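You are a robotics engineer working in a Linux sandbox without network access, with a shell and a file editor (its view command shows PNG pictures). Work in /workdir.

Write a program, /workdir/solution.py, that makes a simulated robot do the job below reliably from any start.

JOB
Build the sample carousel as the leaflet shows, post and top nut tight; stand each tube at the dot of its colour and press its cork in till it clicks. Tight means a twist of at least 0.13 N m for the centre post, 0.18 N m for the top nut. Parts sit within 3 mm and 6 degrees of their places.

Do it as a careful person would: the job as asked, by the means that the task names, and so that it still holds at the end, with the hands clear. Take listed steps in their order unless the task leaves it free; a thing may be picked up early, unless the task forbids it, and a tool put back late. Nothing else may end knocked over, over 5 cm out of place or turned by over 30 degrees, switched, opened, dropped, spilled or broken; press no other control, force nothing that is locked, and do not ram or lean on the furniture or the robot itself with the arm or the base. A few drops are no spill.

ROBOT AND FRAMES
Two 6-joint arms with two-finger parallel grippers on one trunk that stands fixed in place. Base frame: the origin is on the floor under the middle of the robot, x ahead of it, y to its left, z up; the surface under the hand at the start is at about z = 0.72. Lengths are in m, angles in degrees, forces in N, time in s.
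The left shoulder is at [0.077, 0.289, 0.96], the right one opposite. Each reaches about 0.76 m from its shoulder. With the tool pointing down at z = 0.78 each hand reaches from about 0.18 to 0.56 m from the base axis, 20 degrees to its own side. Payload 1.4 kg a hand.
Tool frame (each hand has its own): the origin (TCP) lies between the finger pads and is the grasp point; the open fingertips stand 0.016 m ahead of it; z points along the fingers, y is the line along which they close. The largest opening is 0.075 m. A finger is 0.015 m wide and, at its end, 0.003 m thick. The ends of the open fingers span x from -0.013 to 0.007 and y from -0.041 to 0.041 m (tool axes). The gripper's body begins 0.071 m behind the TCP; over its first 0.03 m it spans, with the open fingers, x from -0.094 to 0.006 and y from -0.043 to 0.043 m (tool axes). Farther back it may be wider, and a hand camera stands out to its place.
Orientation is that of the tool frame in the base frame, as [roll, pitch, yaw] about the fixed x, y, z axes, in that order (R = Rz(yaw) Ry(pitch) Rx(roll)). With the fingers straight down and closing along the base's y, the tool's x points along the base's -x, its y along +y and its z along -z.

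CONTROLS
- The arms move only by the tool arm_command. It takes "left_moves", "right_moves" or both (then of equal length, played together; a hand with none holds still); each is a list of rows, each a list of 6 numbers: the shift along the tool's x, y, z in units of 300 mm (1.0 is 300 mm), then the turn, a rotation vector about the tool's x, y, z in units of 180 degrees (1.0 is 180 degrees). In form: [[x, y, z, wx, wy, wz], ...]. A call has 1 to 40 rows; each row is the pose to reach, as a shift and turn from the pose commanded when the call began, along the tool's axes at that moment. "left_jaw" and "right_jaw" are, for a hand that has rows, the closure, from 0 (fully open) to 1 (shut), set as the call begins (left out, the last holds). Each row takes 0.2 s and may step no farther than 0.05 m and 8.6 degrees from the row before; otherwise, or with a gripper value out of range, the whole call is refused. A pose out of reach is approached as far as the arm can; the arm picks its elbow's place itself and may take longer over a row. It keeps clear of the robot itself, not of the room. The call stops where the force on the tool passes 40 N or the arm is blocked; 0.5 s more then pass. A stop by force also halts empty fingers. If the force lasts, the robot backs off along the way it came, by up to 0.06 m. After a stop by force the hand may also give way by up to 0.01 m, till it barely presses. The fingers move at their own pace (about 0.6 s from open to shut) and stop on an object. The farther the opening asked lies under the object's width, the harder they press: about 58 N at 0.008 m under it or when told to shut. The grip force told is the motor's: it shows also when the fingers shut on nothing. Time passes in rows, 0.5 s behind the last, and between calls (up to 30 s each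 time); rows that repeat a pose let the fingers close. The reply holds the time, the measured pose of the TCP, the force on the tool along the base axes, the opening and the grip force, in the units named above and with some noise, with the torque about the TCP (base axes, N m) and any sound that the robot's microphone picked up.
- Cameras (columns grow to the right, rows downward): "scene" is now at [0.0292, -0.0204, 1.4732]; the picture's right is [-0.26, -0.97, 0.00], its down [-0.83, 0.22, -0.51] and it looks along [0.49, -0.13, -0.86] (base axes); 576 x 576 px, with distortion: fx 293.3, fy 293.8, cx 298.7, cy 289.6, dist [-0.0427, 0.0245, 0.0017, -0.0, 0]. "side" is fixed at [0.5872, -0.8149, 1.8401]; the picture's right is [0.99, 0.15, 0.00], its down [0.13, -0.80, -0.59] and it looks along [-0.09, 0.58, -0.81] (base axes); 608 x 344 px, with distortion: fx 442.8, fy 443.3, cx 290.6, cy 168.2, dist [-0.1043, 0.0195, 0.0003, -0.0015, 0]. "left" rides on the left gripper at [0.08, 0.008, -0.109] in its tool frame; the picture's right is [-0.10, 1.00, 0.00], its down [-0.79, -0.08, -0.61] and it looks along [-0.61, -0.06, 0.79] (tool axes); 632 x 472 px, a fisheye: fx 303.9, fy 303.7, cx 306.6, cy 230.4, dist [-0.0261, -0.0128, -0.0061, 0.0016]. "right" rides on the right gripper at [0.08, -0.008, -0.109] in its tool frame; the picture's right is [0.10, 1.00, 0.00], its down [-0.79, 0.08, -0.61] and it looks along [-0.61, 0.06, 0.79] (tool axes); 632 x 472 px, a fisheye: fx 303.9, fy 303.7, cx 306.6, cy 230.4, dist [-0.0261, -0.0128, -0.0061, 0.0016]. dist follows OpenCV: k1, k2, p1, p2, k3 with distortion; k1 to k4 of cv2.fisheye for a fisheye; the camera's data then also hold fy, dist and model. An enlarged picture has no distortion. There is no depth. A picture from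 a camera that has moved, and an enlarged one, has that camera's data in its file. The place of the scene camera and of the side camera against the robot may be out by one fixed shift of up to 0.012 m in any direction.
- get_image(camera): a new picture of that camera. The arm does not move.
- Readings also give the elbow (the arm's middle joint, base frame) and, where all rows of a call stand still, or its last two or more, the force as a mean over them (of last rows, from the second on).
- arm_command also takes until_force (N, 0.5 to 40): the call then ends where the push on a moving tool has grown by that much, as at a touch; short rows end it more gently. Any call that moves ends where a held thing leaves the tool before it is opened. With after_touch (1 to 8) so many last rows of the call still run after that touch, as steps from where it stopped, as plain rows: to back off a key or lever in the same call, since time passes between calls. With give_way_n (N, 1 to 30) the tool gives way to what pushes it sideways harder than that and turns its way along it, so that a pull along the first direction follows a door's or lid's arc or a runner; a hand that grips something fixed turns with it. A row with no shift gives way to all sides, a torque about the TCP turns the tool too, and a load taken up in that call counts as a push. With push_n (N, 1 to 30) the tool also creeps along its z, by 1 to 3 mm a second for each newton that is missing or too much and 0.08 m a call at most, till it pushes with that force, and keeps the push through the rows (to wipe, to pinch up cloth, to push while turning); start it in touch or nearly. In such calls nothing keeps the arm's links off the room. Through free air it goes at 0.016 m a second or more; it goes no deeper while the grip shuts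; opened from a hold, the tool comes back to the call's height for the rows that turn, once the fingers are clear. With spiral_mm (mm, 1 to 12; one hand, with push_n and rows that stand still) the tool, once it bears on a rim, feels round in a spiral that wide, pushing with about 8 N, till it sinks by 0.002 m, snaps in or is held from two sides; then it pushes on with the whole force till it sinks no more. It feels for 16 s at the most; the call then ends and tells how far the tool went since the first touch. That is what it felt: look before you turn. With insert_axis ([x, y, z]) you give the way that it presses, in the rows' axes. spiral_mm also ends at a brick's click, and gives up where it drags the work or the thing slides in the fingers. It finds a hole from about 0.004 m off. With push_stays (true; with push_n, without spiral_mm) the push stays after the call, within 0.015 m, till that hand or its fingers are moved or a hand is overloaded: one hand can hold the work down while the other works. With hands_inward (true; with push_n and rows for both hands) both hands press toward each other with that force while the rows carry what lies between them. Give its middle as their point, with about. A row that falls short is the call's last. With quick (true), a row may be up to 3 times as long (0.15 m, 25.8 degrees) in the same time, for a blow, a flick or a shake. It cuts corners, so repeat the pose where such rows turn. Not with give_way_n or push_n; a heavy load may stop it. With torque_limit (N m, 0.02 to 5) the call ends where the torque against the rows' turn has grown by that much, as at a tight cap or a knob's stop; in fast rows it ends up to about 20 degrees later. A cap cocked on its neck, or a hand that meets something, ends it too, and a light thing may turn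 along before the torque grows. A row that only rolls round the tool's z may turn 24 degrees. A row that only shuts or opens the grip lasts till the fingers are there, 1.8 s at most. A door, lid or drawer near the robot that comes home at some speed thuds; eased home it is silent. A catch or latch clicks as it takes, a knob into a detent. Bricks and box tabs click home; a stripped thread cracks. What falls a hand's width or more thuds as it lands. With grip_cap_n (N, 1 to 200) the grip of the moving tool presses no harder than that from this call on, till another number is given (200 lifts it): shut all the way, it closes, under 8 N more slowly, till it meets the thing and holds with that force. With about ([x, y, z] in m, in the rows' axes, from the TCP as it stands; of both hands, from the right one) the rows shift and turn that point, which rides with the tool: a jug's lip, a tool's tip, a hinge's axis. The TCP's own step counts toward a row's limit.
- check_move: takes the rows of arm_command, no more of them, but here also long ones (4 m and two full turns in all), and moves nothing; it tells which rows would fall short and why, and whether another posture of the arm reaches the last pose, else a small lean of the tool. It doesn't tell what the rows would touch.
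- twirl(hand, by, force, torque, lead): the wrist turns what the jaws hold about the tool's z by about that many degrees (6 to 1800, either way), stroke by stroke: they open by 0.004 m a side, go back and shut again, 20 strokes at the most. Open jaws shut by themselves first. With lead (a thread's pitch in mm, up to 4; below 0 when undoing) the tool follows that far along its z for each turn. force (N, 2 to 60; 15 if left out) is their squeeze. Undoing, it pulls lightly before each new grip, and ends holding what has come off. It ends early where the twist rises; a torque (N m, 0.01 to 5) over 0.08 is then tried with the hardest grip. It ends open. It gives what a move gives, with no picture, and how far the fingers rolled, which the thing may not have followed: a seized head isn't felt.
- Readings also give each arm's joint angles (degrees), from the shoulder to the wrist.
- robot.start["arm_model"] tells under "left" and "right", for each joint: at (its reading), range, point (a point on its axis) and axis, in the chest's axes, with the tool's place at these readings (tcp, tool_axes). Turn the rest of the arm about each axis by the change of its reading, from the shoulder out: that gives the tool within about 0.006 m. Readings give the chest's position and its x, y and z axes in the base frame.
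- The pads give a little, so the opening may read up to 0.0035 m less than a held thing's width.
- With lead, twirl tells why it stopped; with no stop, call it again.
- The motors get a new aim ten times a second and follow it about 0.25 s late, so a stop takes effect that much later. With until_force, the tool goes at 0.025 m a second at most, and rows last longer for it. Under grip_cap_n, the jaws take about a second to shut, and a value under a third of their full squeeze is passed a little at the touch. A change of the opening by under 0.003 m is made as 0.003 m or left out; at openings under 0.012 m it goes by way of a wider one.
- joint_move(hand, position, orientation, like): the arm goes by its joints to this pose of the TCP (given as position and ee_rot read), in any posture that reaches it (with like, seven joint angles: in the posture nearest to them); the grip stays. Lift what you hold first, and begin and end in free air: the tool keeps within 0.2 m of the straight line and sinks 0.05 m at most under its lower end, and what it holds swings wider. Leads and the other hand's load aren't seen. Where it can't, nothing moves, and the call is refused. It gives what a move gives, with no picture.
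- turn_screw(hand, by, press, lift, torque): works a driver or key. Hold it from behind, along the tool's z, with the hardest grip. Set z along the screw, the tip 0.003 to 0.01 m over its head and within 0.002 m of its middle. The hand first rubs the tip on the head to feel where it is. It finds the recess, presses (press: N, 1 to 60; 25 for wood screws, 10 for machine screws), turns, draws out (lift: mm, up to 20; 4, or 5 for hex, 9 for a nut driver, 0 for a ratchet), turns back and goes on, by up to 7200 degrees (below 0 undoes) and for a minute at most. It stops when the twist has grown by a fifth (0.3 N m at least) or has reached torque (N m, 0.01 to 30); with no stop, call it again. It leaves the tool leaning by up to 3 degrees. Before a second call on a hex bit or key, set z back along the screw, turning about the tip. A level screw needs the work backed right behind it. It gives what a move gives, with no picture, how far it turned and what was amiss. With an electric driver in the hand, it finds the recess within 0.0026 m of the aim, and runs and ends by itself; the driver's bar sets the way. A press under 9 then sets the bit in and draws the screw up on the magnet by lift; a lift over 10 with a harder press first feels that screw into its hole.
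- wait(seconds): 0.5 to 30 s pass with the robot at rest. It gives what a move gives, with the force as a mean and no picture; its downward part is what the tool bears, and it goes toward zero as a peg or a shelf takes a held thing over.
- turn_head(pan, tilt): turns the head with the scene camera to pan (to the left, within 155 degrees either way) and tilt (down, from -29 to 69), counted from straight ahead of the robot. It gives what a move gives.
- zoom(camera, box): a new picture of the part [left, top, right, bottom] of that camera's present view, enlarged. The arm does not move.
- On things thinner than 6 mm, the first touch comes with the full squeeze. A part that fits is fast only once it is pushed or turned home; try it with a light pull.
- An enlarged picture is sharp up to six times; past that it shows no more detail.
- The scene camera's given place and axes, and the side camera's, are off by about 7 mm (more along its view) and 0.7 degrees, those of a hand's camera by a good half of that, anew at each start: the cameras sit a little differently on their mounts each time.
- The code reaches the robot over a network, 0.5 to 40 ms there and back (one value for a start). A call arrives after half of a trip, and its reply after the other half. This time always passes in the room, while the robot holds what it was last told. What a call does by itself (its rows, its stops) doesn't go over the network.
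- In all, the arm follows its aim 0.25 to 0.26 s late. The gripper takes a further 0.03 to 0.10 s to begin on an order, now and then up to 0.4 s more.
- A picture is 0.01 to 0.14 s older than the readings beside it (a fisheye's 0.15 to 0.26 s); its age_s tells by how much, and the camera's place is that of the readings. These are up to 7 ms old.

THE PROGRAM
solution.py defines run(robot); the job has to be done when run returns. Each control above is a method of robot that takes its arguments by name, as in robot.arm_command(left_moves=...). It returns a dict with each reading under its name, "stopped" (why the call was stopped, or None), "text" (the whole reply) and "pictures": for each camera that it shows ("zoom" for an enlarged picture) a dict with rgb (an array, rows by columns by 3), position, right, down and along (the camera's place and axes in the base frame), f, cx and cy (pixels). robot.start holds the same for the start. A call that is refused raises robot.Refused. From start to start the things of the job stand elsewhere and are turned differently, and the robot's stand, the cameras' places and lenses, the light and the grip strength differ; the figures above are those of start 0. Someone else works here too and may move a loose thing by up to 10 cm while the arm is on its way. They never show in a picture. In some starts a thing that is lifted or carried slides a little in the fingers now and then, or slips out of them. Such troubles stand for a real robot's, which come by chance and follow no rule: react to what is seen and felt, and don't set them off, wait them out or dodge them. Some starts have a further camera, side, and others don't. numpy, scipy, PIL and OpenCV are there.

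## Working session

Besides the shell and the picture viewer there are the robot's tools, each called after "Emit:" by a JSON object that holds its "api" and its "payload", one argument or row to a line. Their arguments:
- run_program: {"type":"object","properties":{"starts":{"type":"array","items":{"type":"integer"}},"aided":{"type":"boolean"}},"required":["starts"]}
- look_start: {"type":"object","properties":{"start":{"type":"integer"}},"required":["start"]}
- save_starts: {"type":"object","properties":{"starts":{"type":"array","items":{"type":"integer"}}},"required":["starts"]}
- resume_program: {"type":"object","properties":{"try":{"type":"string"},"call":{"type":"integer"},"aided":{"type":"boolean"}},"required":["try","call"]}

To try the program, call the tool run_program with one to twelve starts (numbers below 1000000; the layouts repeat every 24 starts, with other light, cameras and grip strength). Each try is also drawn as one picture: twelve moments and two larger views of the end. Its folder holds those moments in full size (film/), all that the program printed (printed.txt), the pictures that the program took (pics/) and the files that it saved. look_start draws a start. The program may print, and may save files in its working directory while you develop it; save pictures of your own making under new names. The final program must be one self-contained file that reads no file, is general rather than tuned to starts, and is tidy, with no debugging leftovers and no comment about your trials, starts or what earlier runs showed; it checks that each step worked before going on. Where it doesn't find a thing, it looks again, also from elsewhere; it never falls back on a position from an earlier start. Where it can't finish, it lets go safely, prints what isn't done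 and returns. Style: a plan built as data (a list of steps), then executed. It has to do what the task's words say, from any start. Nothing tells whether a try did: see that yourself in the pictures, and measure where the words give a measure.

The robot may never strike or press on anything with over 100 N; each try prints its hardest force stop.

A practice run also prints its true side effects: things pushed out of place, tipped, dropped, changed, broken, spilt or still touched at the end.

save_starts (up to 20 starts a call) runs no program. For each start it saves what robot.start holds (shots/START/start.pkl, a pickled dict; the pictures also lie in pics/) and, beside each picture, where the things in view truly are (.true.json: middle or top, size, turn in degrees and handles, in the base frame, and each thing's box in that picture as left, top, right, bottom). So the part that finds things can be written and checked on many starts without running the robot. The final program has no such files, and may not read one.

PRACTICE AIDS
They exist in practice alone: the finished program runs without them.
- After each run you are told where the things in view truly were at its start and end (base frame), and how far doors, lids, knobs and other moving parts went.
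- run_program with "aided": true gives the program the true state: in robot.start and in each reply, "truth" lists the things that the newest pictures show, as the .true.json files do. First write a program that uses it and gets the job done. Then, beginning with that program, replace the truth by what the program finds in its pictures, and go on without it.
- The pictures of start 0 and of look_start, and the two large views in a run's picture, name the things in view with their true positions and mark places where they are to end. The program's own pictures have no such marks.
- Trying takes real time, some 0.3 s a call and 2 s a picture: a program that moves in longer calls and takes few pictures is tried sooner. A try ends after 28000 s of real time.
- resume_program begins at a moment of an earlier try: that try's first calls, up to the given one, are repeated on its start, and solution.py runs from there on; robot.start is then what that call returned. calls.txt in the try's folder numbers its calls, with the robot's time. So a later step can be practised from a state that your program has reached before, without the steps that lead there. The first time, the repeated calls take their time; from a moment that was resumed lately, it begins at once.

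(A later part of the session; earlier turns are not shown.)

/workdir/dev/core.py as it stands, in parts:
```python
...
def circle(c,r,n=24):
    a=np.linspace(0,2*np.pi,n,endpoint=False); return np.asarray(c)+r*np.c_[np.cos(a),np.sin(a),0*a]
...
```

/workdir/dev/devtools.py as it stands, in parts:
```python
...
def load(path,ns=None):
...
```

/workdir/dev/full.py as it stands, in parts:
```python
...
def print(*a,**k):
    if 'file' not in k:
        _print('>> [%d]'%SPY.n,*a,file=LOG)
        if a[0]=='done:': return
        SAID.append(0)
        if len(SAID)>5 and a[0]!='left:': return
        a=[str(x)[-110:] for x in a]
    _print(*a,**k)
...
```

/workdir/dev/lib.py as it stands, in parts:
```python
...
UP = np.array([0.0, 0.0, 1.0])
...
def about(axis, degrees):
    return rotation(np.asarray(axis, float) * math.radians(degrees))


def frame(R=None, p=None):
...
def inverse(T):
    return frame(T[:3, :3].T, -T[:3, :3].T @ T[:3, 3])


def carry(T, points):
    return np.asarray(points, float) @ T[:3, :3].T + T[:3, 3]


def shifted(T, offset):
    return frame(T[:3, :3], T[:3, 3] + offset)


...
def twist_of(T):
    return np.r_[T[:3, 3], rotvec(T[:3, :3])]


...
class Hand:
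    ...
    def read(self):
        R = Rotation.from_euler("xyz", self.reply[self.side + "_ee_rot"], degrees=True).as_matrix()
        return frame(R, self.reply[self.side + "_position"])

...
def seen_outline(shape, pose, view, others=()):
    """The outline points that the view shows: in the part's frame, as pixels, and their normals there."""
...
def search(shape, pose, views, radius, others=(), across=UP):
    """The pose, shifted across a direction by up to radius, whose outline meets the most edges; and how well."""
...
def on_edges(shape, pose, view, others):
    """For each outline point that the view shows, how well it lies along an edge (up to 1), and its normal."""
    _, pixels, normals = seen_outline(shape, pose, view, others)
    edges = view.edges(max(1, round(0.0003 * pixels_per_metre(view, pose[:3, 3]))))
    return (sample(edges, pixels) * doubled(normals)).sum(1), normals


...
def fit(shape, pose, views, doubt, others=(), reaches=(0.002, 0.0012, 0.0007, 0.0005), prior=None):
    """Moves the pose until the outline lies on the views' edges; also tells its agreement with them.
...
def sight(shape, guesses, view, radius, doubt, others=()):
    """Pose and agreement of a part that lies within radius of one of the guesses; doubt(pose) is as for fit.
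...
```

```bash
cd /workdir && awk '/pick green/{f=1} f{print; n++} n>56{exit}' runs/030_start97/dev.log | cut -c1-160; echo; echo ....;  awk '/pick blue/{f=1} f{print; n++} n>75{exit}' runs/030_start105/dev.log | cut -c1-160
```

```text
 [647] pick green tube at [651 130 722] axis [0.01 0.   1.  ]: left lean 40 az 346 mark 13
  [649] moved left to [646 131 854] off 1.8 mm 0.3 deg F [-2.  0.  0.] w 36.0 cpu 0.0
  [650] fit TUBE_recog 0.32 at [650.5 132.7 720.8] moved [-0.1  2.7 -1.1  0.1 -0.1  0. ]
  [651] push 0 miss [ 1.1 -0.4  2.9] turn [-0.2 -0.4 -0.1] Fz -0.1 Tz 0.04 w 36.0
  [652] push 0 miss [-0.1 -0.4  0. ] turn [ 0.1 -0.1  0.1] Fz 1.0 Tz -0.01 w 36.0
  [653] closed w 24.1 g 27
  [654] push 0 miss [-2.3  0.8 -5.8] turn [0.3 0.9 0.1] Fz -1.8 Tz 0.03 w 24.1
  [656] fit TUBE_load 0.58 at [647.5 133.1 766.3] moved [ 0.4 -0.6  0.7 -0.2 -1.1  0. ]
  [658] moved left to [444  -5 905] off 4.6 mm 0.6 deg F [-0. -0.  0.] w 24.1 cpu 0.1
  [659] fit TUBE_load 0.68 at [449.2  -6.6 825.5] moved [-0.   0.1  0.   0.  -0.1  0. ]
  [660] fit STACK_fits 0.71 at [487.4  26.5 719.5] moved [-0.5  0.4 -1.   0.3 -0.4 -0.1]
  [661] push 0 miss [ 0.7 -0.1 -1.8] turn [ 0.  -0.3  0.2] Fz 1.6 Tz -0.03 w 24.1
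 [661] work_in catch 0.0666 az 454
  [662] push 0 miss [-0.   2.1 -1.7] turn [0.5 0.4 0. ] Fz 0.2 Tz 0.02 w 24.1
  [663] push 2 miss [-1.6  0.5  4.9] turn [ 0.3  0.2 -0.1] Fz 4.2 Tz 0.06 w 24.1
  [664] push 0 miss [-2.   1.7 -6.2] turn [0.7 1.  0. ] Fz -0.4 Tz 0.02 w 24.1
  [665] push 0 miss [-1.7  1.   0.2] turn [0.4 0.5 0. ] Fz -0.1 Tz -0.01 w 24.1
  [666] push 2 miss [-0.6  0.8  4.9] turn [ 0.1 -0.   0.1] Fz 3.4 Tz 0.05 w 24.1
  [667] push 0 miss [-2.5  1.2 -7.3] turn [ 0.8  1.  -0.1] Fz -0.8 Tz 0.01 w 24.1
  [668] push 0 miss [ 0.3 -0.1 -0.9] turn [ 0.4  0.5 -0.3] Fz 0.3 Tz -0.02 w 24.1
  [669] push 2 miss [ 0.7 -0.2  4.6] turn [-0.1 -0.1 -0.1] Fz 3.0 Tz 0.05 w 24.1
  [670] push 0 miss [-1.5  1.  -4.2] turn [ 0.4  0.6 -0.2] Fz 0.5 Tz 0.03 w 24.1
  [671] push 0 miss [-1.5  0.5 -2.4] turn [ 0.3  0.4 -0.2] Fz -0.7 Tz 0.00 w 24.1
  [672] push 2 miss [-1.3  0.3  4.9] turn [ 0.   0.  -0.1] Fz 5.1 Tz 0.01 w 24.1
  [673] push 0 miss [-1.5 -0.6 -4.6] turn [ 0.7  0.8 -0.2] Fz -1.3 Tz -0.05 w 24.1
  [674] push 0 miss [-0.2 -0.5  2.1] turn [ 0.2 -0.  -0.2] Fz 0.7 Tz -0.02 w 24.1
  [675] push 2 miss [-0.6  0.7  5. ] turn [ 0.1  0.1 -0.1] Fz 4.1 Tz 0.00 w 24.1
  [676] push 0 miss [-1.5  1.  -5.3] turn [ 0.6  0.8 -0. ] Fz -0.7 Tz 0.01 w 24.1
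  [677] push 0 miss [-0.8 -0.2  2.1] turn [0.3 0.4 0. ] Fz 0.7 Tz -0.01 w 24.1
  [678] push 2 miss [-0.2  1.1  4.6] turn [ 0.1  0.1 -0.1] Fz 3.2 Tz 0.05 w 24.1
  [679] push 0 miss [-2.   1.3 -4.8] turn [ 0.6  0.6 -0.2] Fz 0.8 Tz 0.01 w 24.1
  [680] push 0 miss [-2.5  0.4 -2.2] turn [ 0.5  0.4 -0.2] Fz -0.6 Tz 0.03 w 24.1
  [681] push 2 miss [-0.8  0.1  4.6] turn [-0.1  0.  -0.2] Fz 3.1 Tz 0.06 w 24.1
  [682] push 0 miss [-2.   0.3 -5.1] turn [ 0.6  0.6 -0.1] Fz -0.1 Tz -0.01 w 24.1
  [683] push 0 miss [-1.8  1.  -6.4] turn [ 0.6  0.8 -0.2] Fz -1.0 Tz 0.00 w 24.1
  [685] moved left to [445  -5 903] off 1.7 mm 0.2 deg F [ 1. -0. -0.] w 24.1 cpu 0.0
  [686] fit TUBE_load 0.52 at [434.7   4.9 822.7] moved [-17.8   4.2   2.3   2.8  12.5   0. ]
  [687] fit STACK_fits 0.66 at [487.5  26.6 719.6] moved [-0.1 -0.1  0.1  0.3 -0.5  0.1]
  [688] push 0 miss [1.4 0.6 0.6] turn [ 0.4 -0.1  0. ] Fz 0.7 Tz -0.03 w 24.1
 [688] work_in catch 0.0666 az 454
  [689] push 0 miss [ 0.6 -0.4  5.7] turn [-0.3 -0.7 -0.1] Fz 0.2 Tz 0.02 w 24.1
  [690] push 2 miss [-1.4  0.6  4.8] turn [-0.3 -0.2  0. ] Fz 3.3 Tz 0.01 w 24.1
  [691] push 0 miss [-1.5  0.1 -0.7] turn [-0.  -0.1 -0.1] Fz -1.5 Tz 0.01 w 24.1
  [692] push 0 miss [-0.5 -0.8  5.8] turn [-0.5 -0.7 -0. ] Fz 0.5 Tz -0.01 w 24.1
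  [693] push 2 miss [-1.2 -0.1  2.6] turn [-0.3 -0.2  0. ] Fz 2.3 Tz 0.00 w 24.1
 [693] work_in catch 0.0100 az 454
  [694] push 0 miss [-0.2 -0.6  4.7] turn [-0.3 -0.2 -0.1] Fz 1.0 Tz 0.03 w 24.1
  [695] push 2 miss [-0.9 -0.8  2.5] turn [-0.6 -0.3 -0.1] Fz 1.3 Tz -0.06 w 24.1
  [696] push 3 miss [-0.9  0.1  0.4] turn [-0.5 -0.2 -0.2] Fz -0.1 Tz 0.02 w 24.1
  [698] fit STACK_fits 0.51 at [485.6  27.5 716.8] moved [ 0.9 -1.8 -2.8  0.1 -0.1  0.2]
  [698] fit TUBE_on_ca 0.36 at [447.2  -7.5 729.3] moved [-0.6  0.2 -0.7  0.1  0.2 -0. ]
  [699] push 0 miss [-0.  -0.3  0.5] turn [-0.3 -0.2 -0.1] Fz -0.8 Tz 0.01 w 24.1
 [699] let_go 
  [701] push 0 miss [-0.3 -0.4  0.1] turn [ 0.  -0.  -0.1] Fz -1.5 Tz -0.03 w 36.0
  [703] fit STACK_fits 0.66 at [486.6  25.8 718.1] moved [ 0.4  1.9  1.3  0.3 -0.2  0. ]
  [703] fit TUBE_on_ca 0.32 at [448.4  -9.7 727.7] moved [ 0.5 -0.3 -3.  -0.1 -0.7  0. ]
>> [703] done: stand the green tube at its dot

....
 [500] pick blue tube at [398 312 721] axis [0. 0. 1.]: left lean 24 az 2 mark 15
  [502] moved left to [395 311 854] off 4.3 mm 0.4 deg F [-0. -0.  0.] w 36.1 cpu 0.0
  [503] fit TUBE_recog 0.46 at [395.5 311.  722.3] moved [-2.9 -0.6  1.3  0.2 -0.1  0. ]
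  [504] push 0 miss [-0.2 -2.4  0.9] turn [-0.2  0.  -0. ] Fz 1.3 Tz -0.04 w 36.1
  [505] push 0 miss [ 0.8  0.8 -1.2] turn [-0.1  0.   0.1] Fz 0.4 Tz 0.01 w 36.1
  [506] push 0 miss [ 0.6  0.6 -1. ] turn [-0.1  0.1  0.1] Fz 0.1 Tz 0.04 w 36.1
  [507] closed w 24.2 g 28
  [508] push 0 miss [-3.2 -0.1 -2.9] turn [-0.1  0.5  0.1] Fz -2.4 Tz 0.02 w 24.2
  [510] fit TUBE_load 0.79 at [392.8 310.6 770. ] moved [ 1.2 -0.1 -0.1 -0.6 -1.1 -0. ]
  [512] moved left to [364 205 906] off 2.1 mm 0.5 deg F [ 1. -0. -1.] w 24.2 cpu 0.0
  [513] fit TUBE_load 0.63 at [365.6 205.  822.6] moved [-0.   0.1  0.   0.1 -0.   0. ]
  [514] fit STACK_fits 0.81 at [351.9 153.4 718.9] moved [ 0.4  0.8 -0.8 -0.3 -0.  -0. ]
  [515] push 0 miss [ 2.  -1.1  3.4] turn [ 0.1 -0.5 -0. ] Fz 0.9 Tz 0.00 w 24.2
 [515] work_in catch 0.0666 az 162
  [516] push 0 miss [-0.2 -0.4  0.4] turn [-0.2  0.1 -0.5] Fz 0.7 Tz 0.01 w 24.2
  [517] push 2 miss [ 0.2 -1.3  4.2] turn [-0.5 -0.2 -0.2] Fz 7.1 Tz 0.00 w 24.2
  [518] push 0 miss [-0.2  0.4 -5.9] turn [-0.2  0.3 -0.5] Fz -0.8 Tz 0.02 w 24.2
  [519] push 0 miss [ 1.1  0.3 -1.6] turn [-0.2 -0.  -0.4] Fz -0.4 Tz 0.02 w 24.2
  [520] push 2 miss [ 0.8 -0.4  4.3] turn [-0.4 -0.2 -0.4] Fz 6.1 Tz -0.02 w 24.2
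  [521] push 0 miss [-0.2 -0.4 -4. ] turn [-0.   0.4 -0.5] Fz -0.6 Tz 0.02 w 24.2
  [522] push 0 miss [ 1.5 -0.4  0.6] turn [-0.2 -0.  -0.6] Fz 0.5 Tz -0.02 w 24.2
  [523] push 2 miss [ 0.5 -0.3  4.2] turn [-0.4 -0.  -0.3] Fz 8.4 Tz -0.01 w 24.2
  [524] push 0 miss [-0.5  0.5 -4.7] turn [-0.2  0.5 -0.2] Fz -1.6 Tz 0.01 w 24.2
  [525] push 0 miss [ 1.5  0.5 -0.4] turn [-0.3 -0.1 -0.3] Fz -0.8 Tz 0.09 w 24.2
  [526] push 2 miss [-0.7  0.7  4.4] turn [-0.3  0.  -0.2] Fz 6.4 Tz 0.02 w 24.2
  [527] push 0 miss [-0.7  1.2 -3.4] turn [-0.   0.6 -0.2] Fz 0.3 Tz -0.03 w 24.2
  [528] push 0 miss [ 0.6  0.9 -0.2] turn [-0.2  0.1 -0.3] Fz 1.9 Tz -0.03 w 24.2
  [529] push 2 miss [ 0.7 -0.1  3.9] turn [-0.4 -0.4 -0.4] Fz 5.7 Tz -0.01 w 24.2
  [530] push 0 miss [-0.2  1.5 -4.5] turn [ 0.1  0.6 -0.3] Fz -1.0 Tz 0.00 w 24.2
  [531] push 0 miss [2.2 0.4 0.5] turn [-0.1  0.  -0.4] Fz 0.3 Tz 0.02 w 24.2
  [532] push 2 miss [1.1 1.4 4.3] turn [-0.3 -0.2 -0.2] Fz 5.4 Tz 0.00 w 24.2
  [533] push 0 miss [-0.2  0.9 -5.2] turn [-0.1  0.7 -0.1] Fz -0.7 Tz 0.01 w 24.2
  [534] push 0 miss [ 1.1 -0.7  0.3] turn [-0.3 -0.1 -0.2] Fz 1.1 Tz -0.01 w 24.2
  [535] push 2 miss [-0.1 -0.8  3.9] turn [-0.2 -0.  -0.2] Fz 6.9 Tz -0.03 w 24.2
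  [536] push 0 miss [-1.3 -0.1 -4.7] turn [-0.1  0.2 -0.5] Fz -1.4 Tz -0.08 w 24.2
  [537] push 0 miss [-1.7  0.2 -4.5] turn [-0.1  0.2 -0.4] Fz -2.5 Tz -0.01 w 24.2
  [539] moved left to [364 204 905] off 2.7 mm 0.3 deg F [-1.  0. -1.] w 24.2 cpu 0.0
  [540] fit TUBE_load 0.69 at [352.8 209.4 823.7] moved [-17.1   0.2   1.8   0.1  12.2   0.1]
  [541] fit STACK_fits 0.82 at [352.3 154.9 718.7] moved [-0.3 -1.5 -0.2 -0.3 -0.1  0.2]
  [542] push 0 miss [ 1.2  1.2 -0.8] turn [0.5 0.5 0.3] Fz 0.5 Tz 0.01 w 24.2
 [542] work_in catch 0.0666 az 162
  [543] push 0 miss [-0.3  0.4  1.7] turn [ 0.  -0.3  0.1] Fz -0.9 Tz 0.00 w 24.2
  [544] push 2 miss [-3.2  0.5  4.5] turn [-0.1 -0.4  0.2] Fz 4.9 Tz 0.03 w 24.2
  [545] push 0 miss [-1.8 -0.5 -1.5] turn [-0.3 -0.2 -0.1] Fz -0.6 Tz -0.02 w 24.2
  [546] push 0 miss [-1.4 -0.4  2.5] turn [-0.4 -0.3 -0.1] Fz -0.2 Tz 0.05 w 24.2
  [547] push 2 miss [-3.6 -1.   4.1] turn [-0.4 -0.  -0.2] Fz 6.1 Tz -0.03 w 24.2
  [548] push 0 miss [-3.6  0.3 -0.9] turn [-0.4 -0.  -0.3] Fz -0.7 Tz 0.04 w 24.2
  [549] push 0 miss [-1.5 -0.6  2.5] turn [-0.5 -0.5 -0.2] Fz 2.1 Tz 0.01 w 24.2
  [550] push 2 miss [-4.7  0.4  4.7] turn [-0.3 -0.  -0.1] Fz 6.1 Tz -0.03 w 24.2
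  [551] push 0 miss [-2.6 -0.5 -2.2] turn [-0.2 -0.2 -0.2] Fz -1.5 Tz -0.02 w 24.2
  [552] push 0 miss [ 0.8 -0.9  2.2] turn [-0.4 -0.7 -0.4] Fz 1.2 Tz -0.04 w 24.2
  [553] push 2 miss [-2.3  0.6  4.2] turn [-0.3 -0.2 -0.2] Fz 5.7 Tz 0.06 w 24.2
  [554] push 0 miss [-2.9 -0.1 -1.6] turn [-0.3 -0.2 -0.3] Fz -1.1 Tz 0.02 w 24.2
  [555] push 0 miss [-0.3 -0.4  2.7] turn [-0.4 -0.6 -0.3] Fz 0.7 Tz -0.01 w 24.2
  [556] push 2 miss [-2.6  0.6  4.3] turn [-0.3 -0.4 -0. ] Fz 6.0 Tz 0.05 w 24.1
  [557] push 0 miss [-2.1  0.4 -1.6] turn [-0.1 -0.  -0.1] Fz -1.2 Tz -0.02 w 24.1
  [558] push 0 miss [-0.4 -0.3  2.7] turn [-0.3 -0.5 -0.3] Fz 0.4 Tz -0.03 w 24.1
  [559] push 2 miss [-2.3  0.4  4.2] turn [-0.3 -0.1  0.1] Fz 6.0 Tz -0.02 w 24.2
  [560] push 0 miss [-2.5 -0.1  0.1] turn [-0.3 -0.3  0. ] Fz -0.4 Tz 0.04 w 24.1
  [561] push 0 miss [-1.8 -0.9  3.1] turn [-0.4 -0.8  0. ] Fz 0.8 Tz 0.03 w 24.1
  [562] push 2 miss [-3.8 -0.1  4.4] turn [-0.3 -0.   0.1] Fz 4.5 Tz -0.02 w 24.1
  [563] push 0 miss [-3.3 -0.6 -1.9] turn [-0.3  0.1 -0. ] Fz -1.0 Tz -0.02 w 24.1
  [564] push 0 miss [-2.4  0.1 -1.7] turn [-0.3 -0.   0.2] Fz -2.3 Tz -0.03 w 24.1
  [566] moved left to [363 206 904] off 2.3 mm 0.6 deg F [-1.  0. -1.] w 24.1 cpu 0.0
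  [567] fit TUBE_load 0.67 at [359.1 206.9 822.5] moved [-8.9 -0.3  0.6 -0.2  6.2  0. ]
  [568] fit STACK_fits 0.81 at [352.2 153.6 718.1] moved [-0.   1.3 -0.5 -0.3  0.  -0.2]
  [569] push 0 miss [-0.1  0.8 -0. ] turn [ 0.3  0.3 -0.1] Fz 1.0 Tz 0.04 w 24.1
 [569] work_in catch 0.0666 az 162
  [570] push 0 miss [1.8 0.2 2.5] turn [-0.1 -0.2 -0.1] Fz 2.0 Tz 0.04 w 24.1
  [571] push 2 miss [-0.4  0.1 -0.6] turn [-0.2  0.1  0.1] Fz 1.1 Tz -0.02 w 24.1
 [571] work_in catch 0.0100 az 162
  [572] push 0 miss [ 0.6 -0.5  1.9] turn [-0.2 -0.1  0.2] Fz 1.0 Tz -0.02 w 24.1
  [573] push 2 miss [-0.1 -0.6 -0.5] turn [-0.   0.1  0.2] Fz 0.7 Tz 0.02 w 24.1
  [574] push 3 miss [-0.3 -0.1 -1.1] turn [0.  0.3 0.2] Fz 1.0 Tz 0.00 w 24.1
  [576] fit STACK_fits 0.81 at [350.1 153.4 717.1] moved [ 2.1  0.4 -1.1 -0.2 -0.1  0.1]
  [576] fit TUBE_on_ca 0.46 at [366.3 202.4 727.2] moved [ 0.3 -0.9  0.1 -0.1  0.3  0. ]
```

```bash
cd /workdir && cat > dev/t60.py <<'EOF'
import glob,re,sys,collections
C=collections.defaultdict(collections.Counter)
for r in sorted(sum((glob.glob('/workdir/runs/%s_*'%a) for a in sys.argv[1:]),[])):
    try: L=open(r+'/dev.log').read().split('\n')
    except: continue
    i=0
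    while i<len(L):
        m=re.search(r'work_in catch (\S+)',L[i])
        if m:
            j=i+1; n=0; last=''
            while j<len(L) and re.match(r'  \[\d+\] push',L[j]):
                if 'push 2 ' in L[j]: n+=1
                j+=1
            ok='work_in' in L[j] or any('push 3 ' in l for l in L[i:j])
            C[m[1]][n if ok else 'fail']+=1
            i=j
        else: i+=1
for k,v in C.items(): print(k,sorted(v.items(),key=str))
EOF
python3 dev/t60.py 028 029 030; cat dev/t46.py dev/t52.py dev/t49.py | head -120
```

```text
0.0114 [(1, 32), (2, 1)]
0.0270 [('fail', 2), (1, 19), (2, 8), (3, 1), (4, 1), (6, 2), (7, 1)]
0.0090 [(1, 29), (3, 1), (4, 1), (7, 1)]
0.0666 [('fail', 7), (1, 185), (2, 36), (3, 3), (4, 1)]
0.0100 [('fail', 3), (1, 218), (2, 3), (6, 1)]
0.0120 [('fail', 32), (1, 161), (2, 23), (3, 8), (4, 8), (5, 11), (6, 3), (7, 1)]
from t23 import *
def state(f):
    st=load(f); hands=[]
    for d in st['hands']:
        h=object.__new__(Hand); h.__dict__.update(d); hands.append(h)
    W=World(hands); W.__dict__.update(st['world'])
    for t in W.things: t.shape=BASE if t.kind=='base' else KINDS[t.kind].shape
    return W
if __name__=='__main__':
  for f in sys.argv[1:]:
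    W=state(f); print(f[-30:],'base',W.get('base').place.round(3),W.boards)
    for h in W.hands:
        if gap(h.read,parking(h))[0]>.03:
            print(' ',h.side,'pose',h.pose[:3,3].round(3),'read',h.read[:3,3],'J',np.delete(h.reply[h.side+'_joint angles'],2),'F',h.reply[h.side+'_force'],h.reply[h.side+'_torque'],'goal',h.goal[:3,3].round(3),h.posture(h.goal).round(1))
            print('   now',fmt(parts(W,h,h.pose,h.opening,(),True)),'\n   goal',fmt(parts(W,h,h.goal,h.opening,(),True)))
            L=h.links(h.posture(h.pose),h.flaws); b=W.get('base').place; A=about(UP,-heading(W.boards[0]))
            print('   rel. base: elbow, wrist, side, motor',[(A@(p-b)+[0,0,.72]).round(3) for p in (L[2][:3,3],L[3][:3,3],L[4][:3,3],carry(L[4],.07*UP))])
from t46 import *
f,k=sys.argv[1],sys.argv[2].replace('_',' ')
W=state(f); t=W.get(k); print(t.place.round(3),t.pose[:3,2].round(2),'base',W.get('base').place.round(3)); why(W,t,top=8)
"""a fallen part: can the planner get it home?"""
from t22 import *
kind=sys.argv[1].replace('_',' '); rng=np.random.default_rng(1)
for s in map(int,sys.argv[2:]):
    W=getw(s); t0=time.time()
    for h in W.hands: at(h,parking(h))
    for k in ['post','disc','nut']+TUBES:
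        if k==kind: break
        t=W.get(k); t.pose=SEATS[k].pose(W); t.placed=True
    out=[]
    for rep in range(3):
        c=W.loose(kind); t=c[rng.integers(len(c))]; P0=t.pose
        spot=t.place if t.shape is not TUBE else free_spots(W,t)[rep*2]
        P=resting_poses(KINDS[kind],spot,10); t.pose=P[1+rng.integers(36)]
        seat=cork_seat(TUBES[rng.integers(7)]) if kind=='cork' else SEATS[kind]
        out.append(sim(W,t,seat)); t.pose=P0; t.placed=False
        for h in W.hands: h.load=None; at(h,parking(h))
    print(s,' | '.join(out),'%.0fs'%(time.time()-t0),flush=True)
```

```bash
cd /workdir && cat > dev/t61.py <<'EOF'
import glob,re,sys,collections
for r in sorted(sum((glob.glob('/workdir/runs/%s_*'%a) for a in sys.argv[2:]),[])):
    try: L=open(r+'/dev.log').read().split('\n')
    except: continue
    i=0; out=[]
    while i<len(L):
        m=re.search(r'pick (.*) at .*axis \[(.*)\]: (\w+) lean (\S+)',L[i])
        if m: lean=m[3][0]+m[4]
        m=re.search(r'\[(\d+)\] work_in catch '+sys.argv[1],L[i])
        if m:
            j=i+1; n=0; last=''
            while j<len(L) and re.match(r'  \[\d+\] push',L[j]):
                if 'push 2 ' in L[j]: n+=1
                j+=1
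            ok='work_in' in L[j] or any('push 3 ' in l for l in L[i:j])
            out.append('%s:%s'%(lean,n if ok else 'F%d@%s'%(n,m[1])))
            i=j
        else: i+=1
    print(r[14:],' '.join(out))
EOF
python3 dev/t61.py 0.0120 028 029 030
```

```text
028_start72 l24:1 r32:1 r16:1 r16:1 r16:1 r16:1 r16:3
028_start73 l40:1 l24:1 l32:1 l32:1 l16:1 l16:1 l16:1
028_start74 l24:1 r16:1 r16:1 r32:1 r32:1 l32:1 r24:1
028_start75 
028_start76 l16:1 r16:1 l40:1 l24:1 l32:1 l32:1 r24:2 l24:5
028_start77 
028_start78 l8:1 r16:1 l24:1 r16:1 r24:1 l24:1 r16:1
028_start79 r8:3 l16:1 r16:1 r0:3 r40:2 l16:3 l8:1
028_start80 l40:2 l16:2 l32:1 r24:1 r32:1 r24:2 l24:2
028_start81 
028_start82 l32:5 r16:1 r24:1 r32:1 r40:F7@871 r40:F7@898 r40:4 r32:1 r24:1
028_start83 
029_start84 r8:1 l16:1 l40:1 l40:2 r24:F7@879 r24:4 r24:1 l24:1
029_start85 r24:1 r24:1 r32:2 r40:F7@1004 r40:F7@1031 r40:1 r40:4 l40:1 r32:1
029_start86 l16:1 r16:1 r32:1 r32:1 r32:1 l24:1 r24:1
029_start87 l24:1 r16:2 r40:F7@900 r40:F7@927 r40:1 r32:7 r40:1 l32:F7@1052 l32:1 r32:1
029_start88 l16:1 l40:F7@813 l40:1 l32:5 l32:1 l32:1 l32:1 l16:1
029_start89 l32:1 r16:F7@781 r16:1 r8:1 r16:1 r32:F7@889 r32:F7@916 r32:F7@943 r32:F7@1030 r32:F7@1057 r32:F7@1084 r32:F7@1111 r24:3 r16:4 r40:F7@1279 r40:F7@1306 r40:F0@1333
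029_start90 l32:1 r16:1 r16:1 r16:1 r24:1 r24:1 l40:1
029_start91 l40:3 l24:1 r16:5 l40:1 l40:1 r32:2 l32:1
029_start92 r24:1 l32:1 r24:1 r40:F7@852 r40:F7@879 r40:1 r40:1 r32:1 r32:1 r32:1 r32:1 l40:1 l40:1 l24:1 r40:1 r40:1 r40:1 r40:1 r32:F7@1297 r32:F7@1324 r32:F7@1351 r32:5 r32:6 r32:F7@1488 r32:F7@1515 r32:F7@1542 r32:F7@1628 r32:F7@1655 r32:1
029_start93 l32:1 r24:1 r32:1 r40:1 r40:1 l40:1 r32:4
029_start94 r32:1 r16:5 r16:1 r24:1 r32:1 l40:1 r24:2
029_start95 
030_start100 
030_start101 r8:2 r16:4 r16:1 r16:1 r16:1 r16:1 r16:1
030_start102 l24:1 r24:1 l40:3 r16:1 r16:1 r16:5 l24:1
030_start103 r8:5 l16:1 r16:1 r0:1 r16:1 r16:1 r0:F7@897 r0:2
030_start104 l40:2 l40:6 l40:3 r16:4 r40:5 r16:1 r16:4
030_start105 l16:1 r40:1 r24:1 l16:1 r32:2 l32:1 l8:2
030_start106 r40:6 l40:1 r40:1 l32:2 r24:1 r24:5 r24:1
030_start107 l40:2 r16:2 r24:2 r24:1 r8:1 r16:1 r16:5
030_start96 r16:1 l40:1 r8:2 r16:1 r16:1 r24:1 r8:1
030_start97 
030_start98 r40:1 r40:2 r32:1 r24:1 r24:1 r16:1 l40:1
030_start99 l32:1 r40:1 l32:2 r40:1 l16:1 r16:F7@875 r16:1 l24:1
```

```bash
cd /workdir && cat > dev/t62.py <<'EOF'
import glob,re,sys,collections
for r in sorted(sum((glob.glob('/workdir/runs/%s_*'%a) for a in sys.argv[1:]),[])):
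    try: L=open(r+'/dev.log').read().split('\n')
    except: continue
    best=collections.OrderedDict(); lean=''
    for l in L:
        m=re.search(r'pick (.*) at .*axis \[(.*)\]: (\w+) lean (\S+)',l)
        if m: lean=m[1][:3]+m[3][0]+m[4]
        m=re.search(r'\[(\d+)\] fit STACK_fits (\S+) .* moved \[(.*)\]',l)
        if m: best.setdefault(int(m[1]),[lean]).append((float(m[2]),float(m[3].split()[5])))
    print(r[14:],' '.join('%d:%s%s'%(k,v[0],[x[0] for x in v[1:]]) for k,v in best.items() if max(v[1:])[0]<.42).replace(', ','/'))
EOF
python3 dev/t62.py 030; ls runs/030_start104/sg | grep -i stack | tail -32 | tr '\n' ' '
```

```text
030_start100 
030_start101 
030_start102 
030_start103 
030_start104 820:corl40[-0.06/0.16/0.14]
030_start105 
030_start106 
030_start107 
030_start96 
030_start97 
030_start98 
030_start99 
0522_STACK_fits.pkl 0537_STACK_fits.pkl 0548_STACK_fits.pkl 0553_STACK_fits.pkl 0569_STACK_fits.pkl 0577_STACK_fits.pkl 0582_STACK_fits.pkl 0618_STACK_fits.pkl 0626_STACK_fits.pkl 0631_STACK_fits.pkl 0670_STACK_fits.pkl 0678_STACK_fits.pkl 0683_STACK_fits.pkl 0721_STACK_fits.pkl 0729_STACK_fits.pkl 0734_STACK_fits.pkl 0749_STACK_fits.pkl 0758_STACK_fits.pkl 0780_STACK_fits.pkl 0801_STACK_fits.pkl 0820_STACK_fits.pkl 0861_STACK_fits.pkl 0878_STACK_fits.pkl 0890_STACK_fits.pkl 0916_STACK_fits.pkl 0931_STACK_fits.pkl 0958_STACK_fits.pkl 0976_STACK_fits.pkl 1006_STACK_fits.pkl 1012_STACK_fits.pkl 1041_STACK_fits.pkl 1056_STACK_fits.pkl 
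```

```bash
cd /workdir && cat dev/devtools.py | head -40; head -20 dev/t23.py; cat dev/t22.py; cat > dev/t63.py <<'EOF'
from lib import *
from devtools import *
import sys,glob
def draw(v,shape,pose,others,col=(0,255,0),im=None):
    im=v.rgb[...,::-1].copy() if im is None else im
    m,_=on_edges(shape,pose,v,others)
    for u,k in zip(seen_outline(shape,pose,v,others)[1],m): cv2.circle(im,tuple((u*16).round().astype(int).tolist()),24,col if k>.3 else (0,0,255),-1,cv2.LINE_AA,4)
    return im
if __name__=='__main__':
    ims=[]
    for f in sys.argv[1:]:
        d=load(f); v=d['view']; g=d['guesses'][len(d['guesses'])//2]
        ims.append(draw(v,d['shape'],g,d['others']))
    cv2.imwrite('/workdir/m.png',np.hstack(ims))
EOF
cd dev; python3 t63.py ../runs/030_start104/sg/0820_STACK_fits.pkl ../runs/030_start104/sg/0861_STACK_fits.pkl; grep -n -B14 -A8 "\[820\] fit" ../runs/030_start104/dev.log | cut -c1-170 | head -50
```

```text
import pickle, sys, os, cv2, numpy as np, json, glob
np.set_printoptions(precision=4,suppress=True,linewidth=160)
class _Log:
    def write(s,t):
        with open('dev.log','a') as f: f.write(t)
    def flush(s): pass
LOG=_Log()
class _P(pickle.Pickler):
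    def persistent_id(s,o):
        if isinstance(o,np.ndarray) and o.dtype==np.uint8 and o.ndim==3: return ('png',cv2.imencode('.png',o)[1].tobytes())
        if type(o).__name__ in ('View','Thing','Shape','Plan','Stack'): return ('obj',type(o).__name__,id(o),{k:v for k,v in o.__dict__.items() if k not in ('edge_fields','tints','smoothed')})
        return None
def dump(o,path):
    with open(path,'wb') as f: _P(f).dump(o)
def load(path,ns=None):
    if ns is None:
        import lib; ns=lib.__dict__
    memo={}
    class U(pickle.Unpickler):
        def persistent_load(s,p):
            if p[0]=='png': return cv2.imdecode(np.frombuffer(p[1],np.uint8),1)
            if p[2] not in memo:
                o=object.__new__(ns[p[1]]); o.__dict__.update(p[3]); p[1]=='View' and o.__dict__.update(edge_fields={},smoothed={}); p[1]=='Shape' and o.__dict__.setdefault('holes',()); memo[p[2]]=o
            return memo[p[2]]
    with open(path,'rb') as f: return U(f).load()
def true_things(s):
    th={}
    for f in glob.glob(f'/workdir/shots/{s%24}/pics/*.true.json'):
        for t in json.load(open(f))['things']: th[(t['name'],tuple(t['centre']))]=t
    return list(th.values())
from t22 import *
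def parts(W,h,P,op,ign=(),load=False):
    j=h.posture(P); B=arm_balls(h.links(j,h.flaws),P,gripper_balls(op))
    if load and h.load: B=np.r_[B,h.load.balls(P@h.load_pose)]
    c,r=B[:,:3],B[:,3]
    leeway = np.interp(c[:, 2] - TABLE, [0.02, 0.08, 0.3, 0.34], [0.025, 0.06, 0.06, 0.09])
    lim = np.maximum(W.extent + leeway[:, None], np.max([W.directions @ hand.root[:2] for hand in W.hands], axis=0)+.08)-c[:,:2]@W.directions.T-r[:,None]
    i,d=np.unravel_index(lim.argmin(),lim.shape); o=W.parked_balls[W.other(h)]; ap=W.apart(B,ign)
    bo=np.hypot((W.boards[1]-c[:,:2]@W.boards[0]).clip(0),(c[:,2]-BOARDS_TOP).clip(0))-r if W.boards else np.ones(1)
    L=h.links(j); cr=carry(L[-1]@inverse(P),c)
    return dict(slack=h.slack(j)-1,floor=(c[:,2]-TABLE+GRAZE-r).min()*1e3,apart=ap.min()*1e3,fence=lim.min()*1e3,boards=bo.min()*1e3,own=W.own_room(h,np.c_[cr,r],L)*1e3,plate=(np.linalg.norm(cr - cr.clip(*SHOULDER_PLATE), axis=1) - 0.018 - r).min()*1e3,other=((np.linalg.norm(cr[:,None]-o[:,:3],axis=2)-B[:,3:]-o[:,3]).min()-.027)*1e3),'dir %d z %.2f ball %d/%d/%d j %s'%(heading(W.directions[d]),c[i,2],i,ap.argmin(),bo.argmin(),j.round())
def fmt(p): return ' '.join('%s %.0f'%kv for kv in p[0].items() if kv[1]<12)+' '+p[1]
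def why(W,t,pose=None,top=6):
    pose=t.pose if pose is None else pose; out=[]
    for h in W.hands:
      for lean in LEANS:
        best=None
        for az in heading(-pose[2])+np.arange(0,360,10):
            P=GRIPS[t.shape].pose(pose,az,lean)
            if P[2,2]>-.2 or h.slack(h.joints(P))<-25: continue
"""planning only: do grips exist for all parts?"""
from devtools import *; from lib import *; import time
def truew(s):
    from t15 import kind
    class R: start=pickle.load(open(f'/workdir/shots/{s}/start.pkl','rb'))
    W=World([Hand(R,k) for k in ('left','right')]); T=true_things(s)
    for t in T:
        k=kind(t); sh=BASE if k=='base' else KINDS[k].shape
        Rm=about(UP,t['yaw']-90)
        if k=='post' and t['tilt']>45:
            Rm=about(UP,t['yaw']+FLIP)@about([0,1,0],90); P=frame(Rm,t['centre']-Rm[:,2]*.0385)
        else: P=frame(Rm,[*t['centre'][:2],t['foot_top_z'][0]])
        W.things.append(Thing(k,sh,P,k=='base'))
    b=W.get('base').place; yaw=-45 if abs(wrap(heading(W.get('disc').place-b)+90))>25 or W.get('orange tube').place[0]>.6 else 0
    rk=np.array([t.place for t in W.things if t.shape is TUBE and t.place[2]>.722])
    u=rk[:,:2]-rk[:,:2].mean(0); yaw=min((0,-45),key=lambda a:np.ptp(np.array([t.place for t in W.things])@toward(a)))
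    cl=[p[:2]+.02*(i*toward(yaw)+j*toward(yaw+90))[:2] for p in rk for i in (-1,0,1) for j in(-1,0,1)]
    W.clutter=np.c_[cl,np.full(len(cl),.014),np.full(len(cl),.752)]; W.fence(yaw)
    g=np.mgrid[0:1:.009,-.7:.8:.009].reshape(2,-1).T; D=ring(1.,0,36)[:,:2]
    W.bare=g[(g@D.T<np.max([D@t.place[:2] for t in W.things],axis=0)).all(1)]
    return W
FLIP=int(os.environ.get('FLIP',0))
def getw(s):
    if s>=100: return truew(s-100)
    W=load(f'w/{s}.pkl')
    for t in W.things: t.shape=BASE if t.kind=='base' else KINDS[t.kind].shape
    for h in W.hands: h.reply=dict(h.reply)
    return W
def at(h,pose):
    r=h.to_read(pose); h.reply[h.side+'_position']=r[:3,3]; h.reply[h.side+'_ee_rot']=Rotation.from_matrix(r[:3,:3]).as_euler('xyz',degrees=True)
def go(W,h,pose,op):
    o=W.other(h); at(o,parking(o)@o.distortion(parking(o)))
    w=W.way(h,pose,op)
    if not w and os.environ.get('WHY'):
        from t23 import parts,fmt
        print('NOWAY',h.side,'load' if h.load else '',h.pose[:3,3].round(3),fmt(parts(W,h,h.pose,op,(),True)),'->',pose[:3,3].round(3),fmt(parts(W,h,pose,op,(),True)))
    at(h,pose); return '' if w else 'NOWAY'
def sim(W,t,seat):
    out=''; lift=seat.catches[0]+.024
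    for i in range(4):
        final=Station(W,t,seat.pose(W),WORKING_LEANS,lift)
        try: hold,st=next_move(W,t,final)
        except Trouble:
            if os.environ.get('WHY'):
                from t23 import why; print('at',t.place.round(3)); why(W,t,top=3); print('seat',seat.pose(W)[:3,3].round(3)); why(W,t,seat.pose(W),top=4)
            return out+'FAIL'
        h=hold.hand; g=GRIPS[t.shape]; P=g.pose(t.pose,hold.azimuth,hold.lean)
        out+=go(W,h,shifted(P,headroom(t.shape)*UP),g.opening); h.load,h.load_pose=t,inverse(P)@t.pose; at(h,shifted(P,.04*UP))
        then=st.hold(h,hold.lean); Q=carrying(h,st.pose,then.azimuth); out+=go(W,h,shifted(Q,(lift if st is final else .03)*UP),g.width); h.load=None
        t.pose=st.pose; at(h,shifted(Q,headroom(t.shape)*UP)); out+='%s%d:%d'%(h.side[0],hold.lean,hold.mark)+('' if st is final else '>' if t.upright else '~')
        if st is final: t.placed=True; return out
    return out+'LOOP'
if __name__=='__main__':
  for s in map(int,sys.argv[1:]):
    W=getw(s); t0=time.time(); out=[]
    for h in W.hands: at(h,parking(h))
    steps=PLAN[1:]
    while steps:
        st=next_step(W,steps,dict.fromkeys(steps,0)); steps.remove(st)
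        if st.action is make_room:
            import lib
            def rl(W,t,hold,station): out.append('room %s%d:%d'%(hold.hand.side[0],hold.lean,hold.mark)); t.pose=station.pose
            lib.relay=rl; make_room(W); continue
        k=st.action.keywords
        try:
            if st.action.func is set_in_place: out.append(k['kind'][:3]+' '+sim(W,W.get(k['kind']),SEATS[k['kind']]))
            elif st.action.func is tighten: h,arc=longest_stroke(W,W.get(k['kind'])); out.append('[%s%d %d]'%(h.side[0],round(math.degrees(math.acos(-arc[0][2,2]))),10*len(arc)-10))
            else:
                if not W.loose('cork'): W.things.append(Thing('cork',CORK,spare)); W.loose('cork')
                spare=min(W.loose('cork'),key=lambda t:length(t.place-W.get('base').place)).pose if len(W.loose('cork'))>2 else spare
                c=max([t for t in W.things if t.kind=='cork' and not t.placed],key=lambda t:length(t.place-W.get('base').place)); out.append(sim(W,c,CORK_SEATS[k['tube']]))
        except Trouble as e: out.append('TROUBLE %s'%e)
    print(s,' '.join(out),'behind %d'%heading(W.boards[0]),'%.0fs'%(time.time()-t0),flush=True)
775- [805] let_go 
776-  [807] push 0 miss [-2.1  2.  -8. ] turn [0.7 0.9 0.1] Fz -0.8 Tz 0.04 w 40.7
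777->> [807] done: press a cork into the pink tube
778-== press orange tube: call 807, t 1282, real 2041, cpu 78
779- [807] pick cork at [507 145 720] axis [-0. -0.  1.]: left lean 40 az -19 mark 12
780-  [809] moved left to [504 146 780] off 12.1 mm 0.9 deg F [-0.  0.  1.] w 40.7 cpu 0.1
781-  [810] fit CORK_recog 0.78 at [503.1 148.8 715.5] moved [-3.9  3.7 -4.5  0.1  0.   0. ]
782-  [811] push 0 miss [-1.1 -0.6 -4.2] turn [-0.1  0.1  0.1] Fz 1.3 Tz 0.01 w 40.7
783-  [812] push 0 miss [-0.3  0.9 -1. ] turn [-0.   0.3  0.2] Fz -0.6 Tz 0.01 w 40.7
784-  [813] closed w 28.5 g 38
785-  [814] push 0 miss [-1.4  0.4 -4.8] turn [0.2 0.7 0. ] Fz -1.4 Tz 0.01 w 28.5
786-  [816] fit CORK_load 0.64 at [500.5 150.2 750.5] moved [-0.6  1.1 -0.1 -0.5  0.2 -0. ]
787-  [818] moved left to [516 -83 867] off 5.8 mm 0.8 deg F [-0.  0.  0.] w 28.5 cpu 0.1
788-  [819] fit CORK_load 0.58 at [516.2 -83.9 850.4] moved [ 0.1  0.  -0.   0.1 -0.   0. ]
789:  [820] fit STACK_fits -0.06 at [471.4 -67.2 717.8] moved [-3.3  0.1  1.8  0.  -0.1  0.1]
790:  [820] fit STACK_fits 0.16 at [470.9 -67.6 716.5] moved [-3.2 -0.6  0.5  0.2  0.4 28. ]
791:  [820] fit STACK_fits 0.14 at [470.1 -67.3 716.4] moved [-2.7  0.1  0.4  0.3  0.2 30.3]
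792-== trouble: call 820, t 1298, real 2065, cpu 80
793->> [820] trouble with 'press a cork into the orange tube': the base is not seen where it should be
794- [820] withdraw left 0.0285
795- [821] set_aside 
796-  [822] push 0 miss [ 0.6 -0.2 -3. ] turn [0.1 0.1 0. ] Fz -1.1 Tz 0.05 w 28.5
797- [822] put_down at [516 202 720] axis [0. 0. 1.] az -10
798-  [824] moved left to [514 202 772] off 5.5 mm 0.4 deg F [-0. -0.  0.] w 28.5 cpu 0.1
799-  [825] fit CORK_load 0.65 at [515.4 201.4 755.6] moved [-0.1  0.   0.1 -0.1 -0.1 -0. ]
```

View /workdir/m.png

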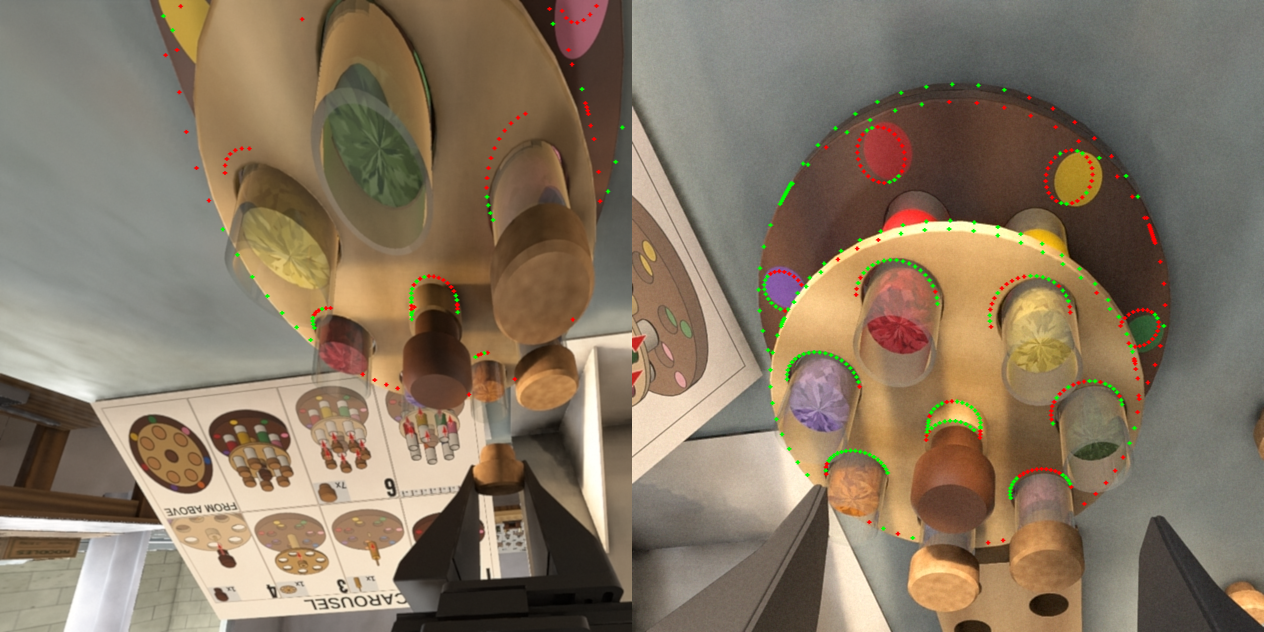

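```bash
cd /workdir && python3 dev/t62.py 028 029 | cut -c1-300; cat > dev/t64.py <<'EOF'
from t63 import *
ims=[]
for f in sys.argv[1:]:
    d=load(f); v=d['view']; g=d['guesses'][len(d['guesses'])//2]; doubt=lambda _: [0.005] * 3 + [0.004, 0.004, 0.1]
    out=[]
    for name,G in (('plain',[g]),('z',[shifted(g,z*UP) for z in (0,-.002,.002,-.004,.004,-.006,.006)]),('zy',[shifted(g,z*UP)@frame(about(UP,y)) for z in (0,-.002,.002,-.004,.004,-.006,.006) for y in (0,-2,2)])):
        p,s=sight(d['shape'],G,v,.008,doubt,d['others']); out.append('%s %.2f %s'%(name,s,(twist_of(inverse(g)@p)*np.repeat([1e3,57.3],3)).round(1)))
    q,s=fit(d['shape'],search(d['shape'],g,[v],.008,d['others'],v.camera[:3,3]-g[:3,3])[0],[v],doubt(0),d['others'],(.008,.005,.003,.002,.0012,.0007,.0005),g); out.append('wide %.2f %s'%(s,(twist_of(inverse(g)@q)*np.repeat([1e3,57.3],3)).round(1)))
    q2,s=fit(d['shape'],g,[v],doubt(0),d['others'],(.008,.005,.003,.002,.0012,.0007,.0005),g); out.append('wide0 %.2f %s'%(s,(twist_of(inverse(g)@q2)*np.repeat([1e3,57.3],3)).round(1)))
    print(f[-40:],carry(inverse(g),v.camera[:3,3]).round(3),*out,sep='\n   '); ims.append(draw(v,d['shape'],p,d['others']))
cv2.imwrite('/workdir/m.png',np.hstack(ims[:3]))
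EOF
cd dev; python3 t64.py ../runs/030_start104/sg/0820_STACK_fits.pkl
```

```text
028_start72 
028_start73 851:corr32[0.28/0.28/0.32]
028_start74 
028_start75 
028_start76 
028_start77 
028_start78 707:corl24[0.37/0.37/0.35] 764:corr24[0.36/0.36/0.36]
028_start79 832:corr40[0.34/0.34/0.39]
028_start80 
028_start81 
028_start82 870:corr40[0.31/0.31/0.36] 897:corr40[0.41/0.41/0.41]
028_start83 
029_start84 
029_start85 1084:corr40[0.35/0.35/0.34]
029_start86 
029_start87 
029_start88 
029_start89 969:corr32[0.25/0.32/0.34] 1083:corr32[0.35/0.35/0.39] 1305:corr40[0.32/0.36/0.3] 1359:corr40[0.23/0.23/0.24] 1420:corr40[0.03/0.03/0.03] 1425:corr40[-0.01/0.03/-0.05] 1431:corr40[-0.06/0.01/-0.04] 1436:corr40[0.01/-0.01/-0.03] 1477:corr40[0.01/0.05/0.05] 1482:corr40[0.04/0.06/-0.02] 148
029_start90 
029_start91 866:corl40[0.29/0.29/0.34] 895:corr32[0.2/0.23/0.21] 960:corl40[0.35/0.35/0.37] 987:corr32[0.34/0.34/0.36]
029_start92 
029_start93 962:corr40[0.24/0.24/0.24] 1030:corr40[0.27/0.31/0.39]
029_start94 
029_start95 
runs/030_start104/sg/0820_STACK_fits.pkl
   [ 0.087 -0.022  0.19 ]
   plain -0.06 [-3.3  0.1  1.8  0.  -0.1  0.1]
   z 0.08 [-6.3 -0.8 -2.1  0.   0.  -0.3]
   zy 0.33 [-3.7  0.8  1.2  0.4  0.3 -1.9]
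   wide 0.35 [-4.1  1.   1.7  0.5  0.6 -1.8]
   wide0 0.33 [-2.  -0.2  1.9 -0.2  0.4 -0.2]
```

```bash
cd /workdir/dev; python3 t64.py ../runs/030_start104/sg/0820_STACK_fits.pkl ../runs/029_start91/sg/0895_STACK_fits.pkl ../runs/029_start93/sg/0962_STACK_fits.pkl  ../runs/029_start91/sg/0866_STACK_fits.pkl ../runs/029_start93/sg/1030_STACK_fits.pkl ../runs/028_start73/sg/0851_STACK_fits.pkl ../runs/028_start78/sg/0707_STACK_fits.pkl
```

```text
runs/030_start104/sg/0820_STACK_fits.pkl
   [ 0.087 -0.022  0.19 ]
   plain -0.06 [-3.3  0.1  1.8  0.  -0.1  0.1]
   z 0.08 [-6.3 -0.8 -2.1  0.   0.  -0.3]
   zy 0.33 [-3.7  0.8  1.2  0.4  0.3 -1.9]
   wide 0.35 [-4.1  1.   1.7  0.5  0.6 -1.8]
   wide0 0.33 [-2.  -0.2  1.9 -0.2  0.4 -0.2]
/runs/029_start91/sg/0895_STACK_fits.pkl
   [0.041 0.072 0.211]
   plain 0.20 [-5.3  0.4  1.6  0.6  0.3  0.1]
   z 0.20 [-5.3  0.4  1.6  0.6  0.3  0.1]
   zy 0.20 [-5.3  0.4  1.6  0.6  0.3  0.1]
   wide 0.28 [-3.9  1.2  3.   0.5  0.1  0.5]
   wide0 0.16 [0.2 2.2 5.  0.  0.2 1.3]
/runs/029_start93/sg/0962_STACK_fits.pkl
   [0.037 0.067 0.19 ]
   plain 0.24 [-3.9  0.9  1.5 -0.2  0.1 -0.1]
   z 0.24 [-3.9  0.9  1.5 -0.2  0.1 -0.1]
   zy 0.24 [-3.9  0.9  1.5 -0.2  0.1 -0.1]
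   wide 0.24 [-3.9  1.   1.5 -0.1  0.2 -0.2]
   wide0 0.15 [-0.3  0.8  2.1  0.3  0.2 -1.2]
/runs/029_start91/sg/0866_STACK_fits.pkl
   [0.069 0.032 0.191]
   plain 0.29 [ 3.6 -1.1 -0.6 -0.1  0.1 -0.2]
   z 0.41 [ 2.7 -2.3 -1.8 -0.  -0.1  0.1]
   zy 0.41 [ 2.7 -2.3 -1.8 -0.  -0.1  0.1]
   wide 0.42 [ 2.9 -2.2 -1.6 -0.3  0.1  0.5]
   wide0 0.30 [ 0.5 -2.9 -3.4 -0.5 -0.1 -0.7]
/runs/029_start93/sg/1030_STACK_fits.pkl
   [0.068 0.033 0.148]
   plain 0.27 [ 1.4  0.6 -1.1 -0.3 -0.2 -0.3]
   z 0.42 [ 0.9 -0.  -3.7  0.1 -0.2  0.3]
   zy 0.42 [ 0.9 -0.  -3.7  0.1 -0.2  0.3]
   wide 0.28 [ 1.4  0.6 -1.1 -0.3 -0.2 -0.3]
   wide0 0.46 [ 0.9  0.3 -0.8  0.4 -0.4  0.8]
/runs/028_start73/sg/0851_STACK_fits.pkl
   [0.071 0.006 0.207]
   plain 0.28 [ 0.   3.7  1.2 -0.  -0.2  0.2]
   z 0.39 [ 0.3  3.7  1.3  0.2  0.3 -0.2]
   zy 0.42 [-1.1  3.7  0.4  0.1 -0.1  1.5]
   wide 0.41 [0.1 3.7 1.2 0.  0.1 0.4]
   wide0 0.38 [ 0.2  3.   0.8  0.4  0.2 -0.5]
/runs/028_start78/sg/0707_STACK_fits.pkl
   [ 0.066 -0.036  0.222]
   plain 0.37 [-1.5 -0.5  0.4  0.3  0.  -0.1]
   z 0.37 [-1.5 -0.5  0.4  0.3  0.  -0.1]
   zy 0.37 [-1.5 -0.5  0.4  0.3  0.  -0.1]
   wide 0.35 [-1.5 -0.5  0.4  0.3  0.  -0.2]
   wide0 0.35 [-1.5 -0.5  0.4  0.3  0.  -0.1]
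```

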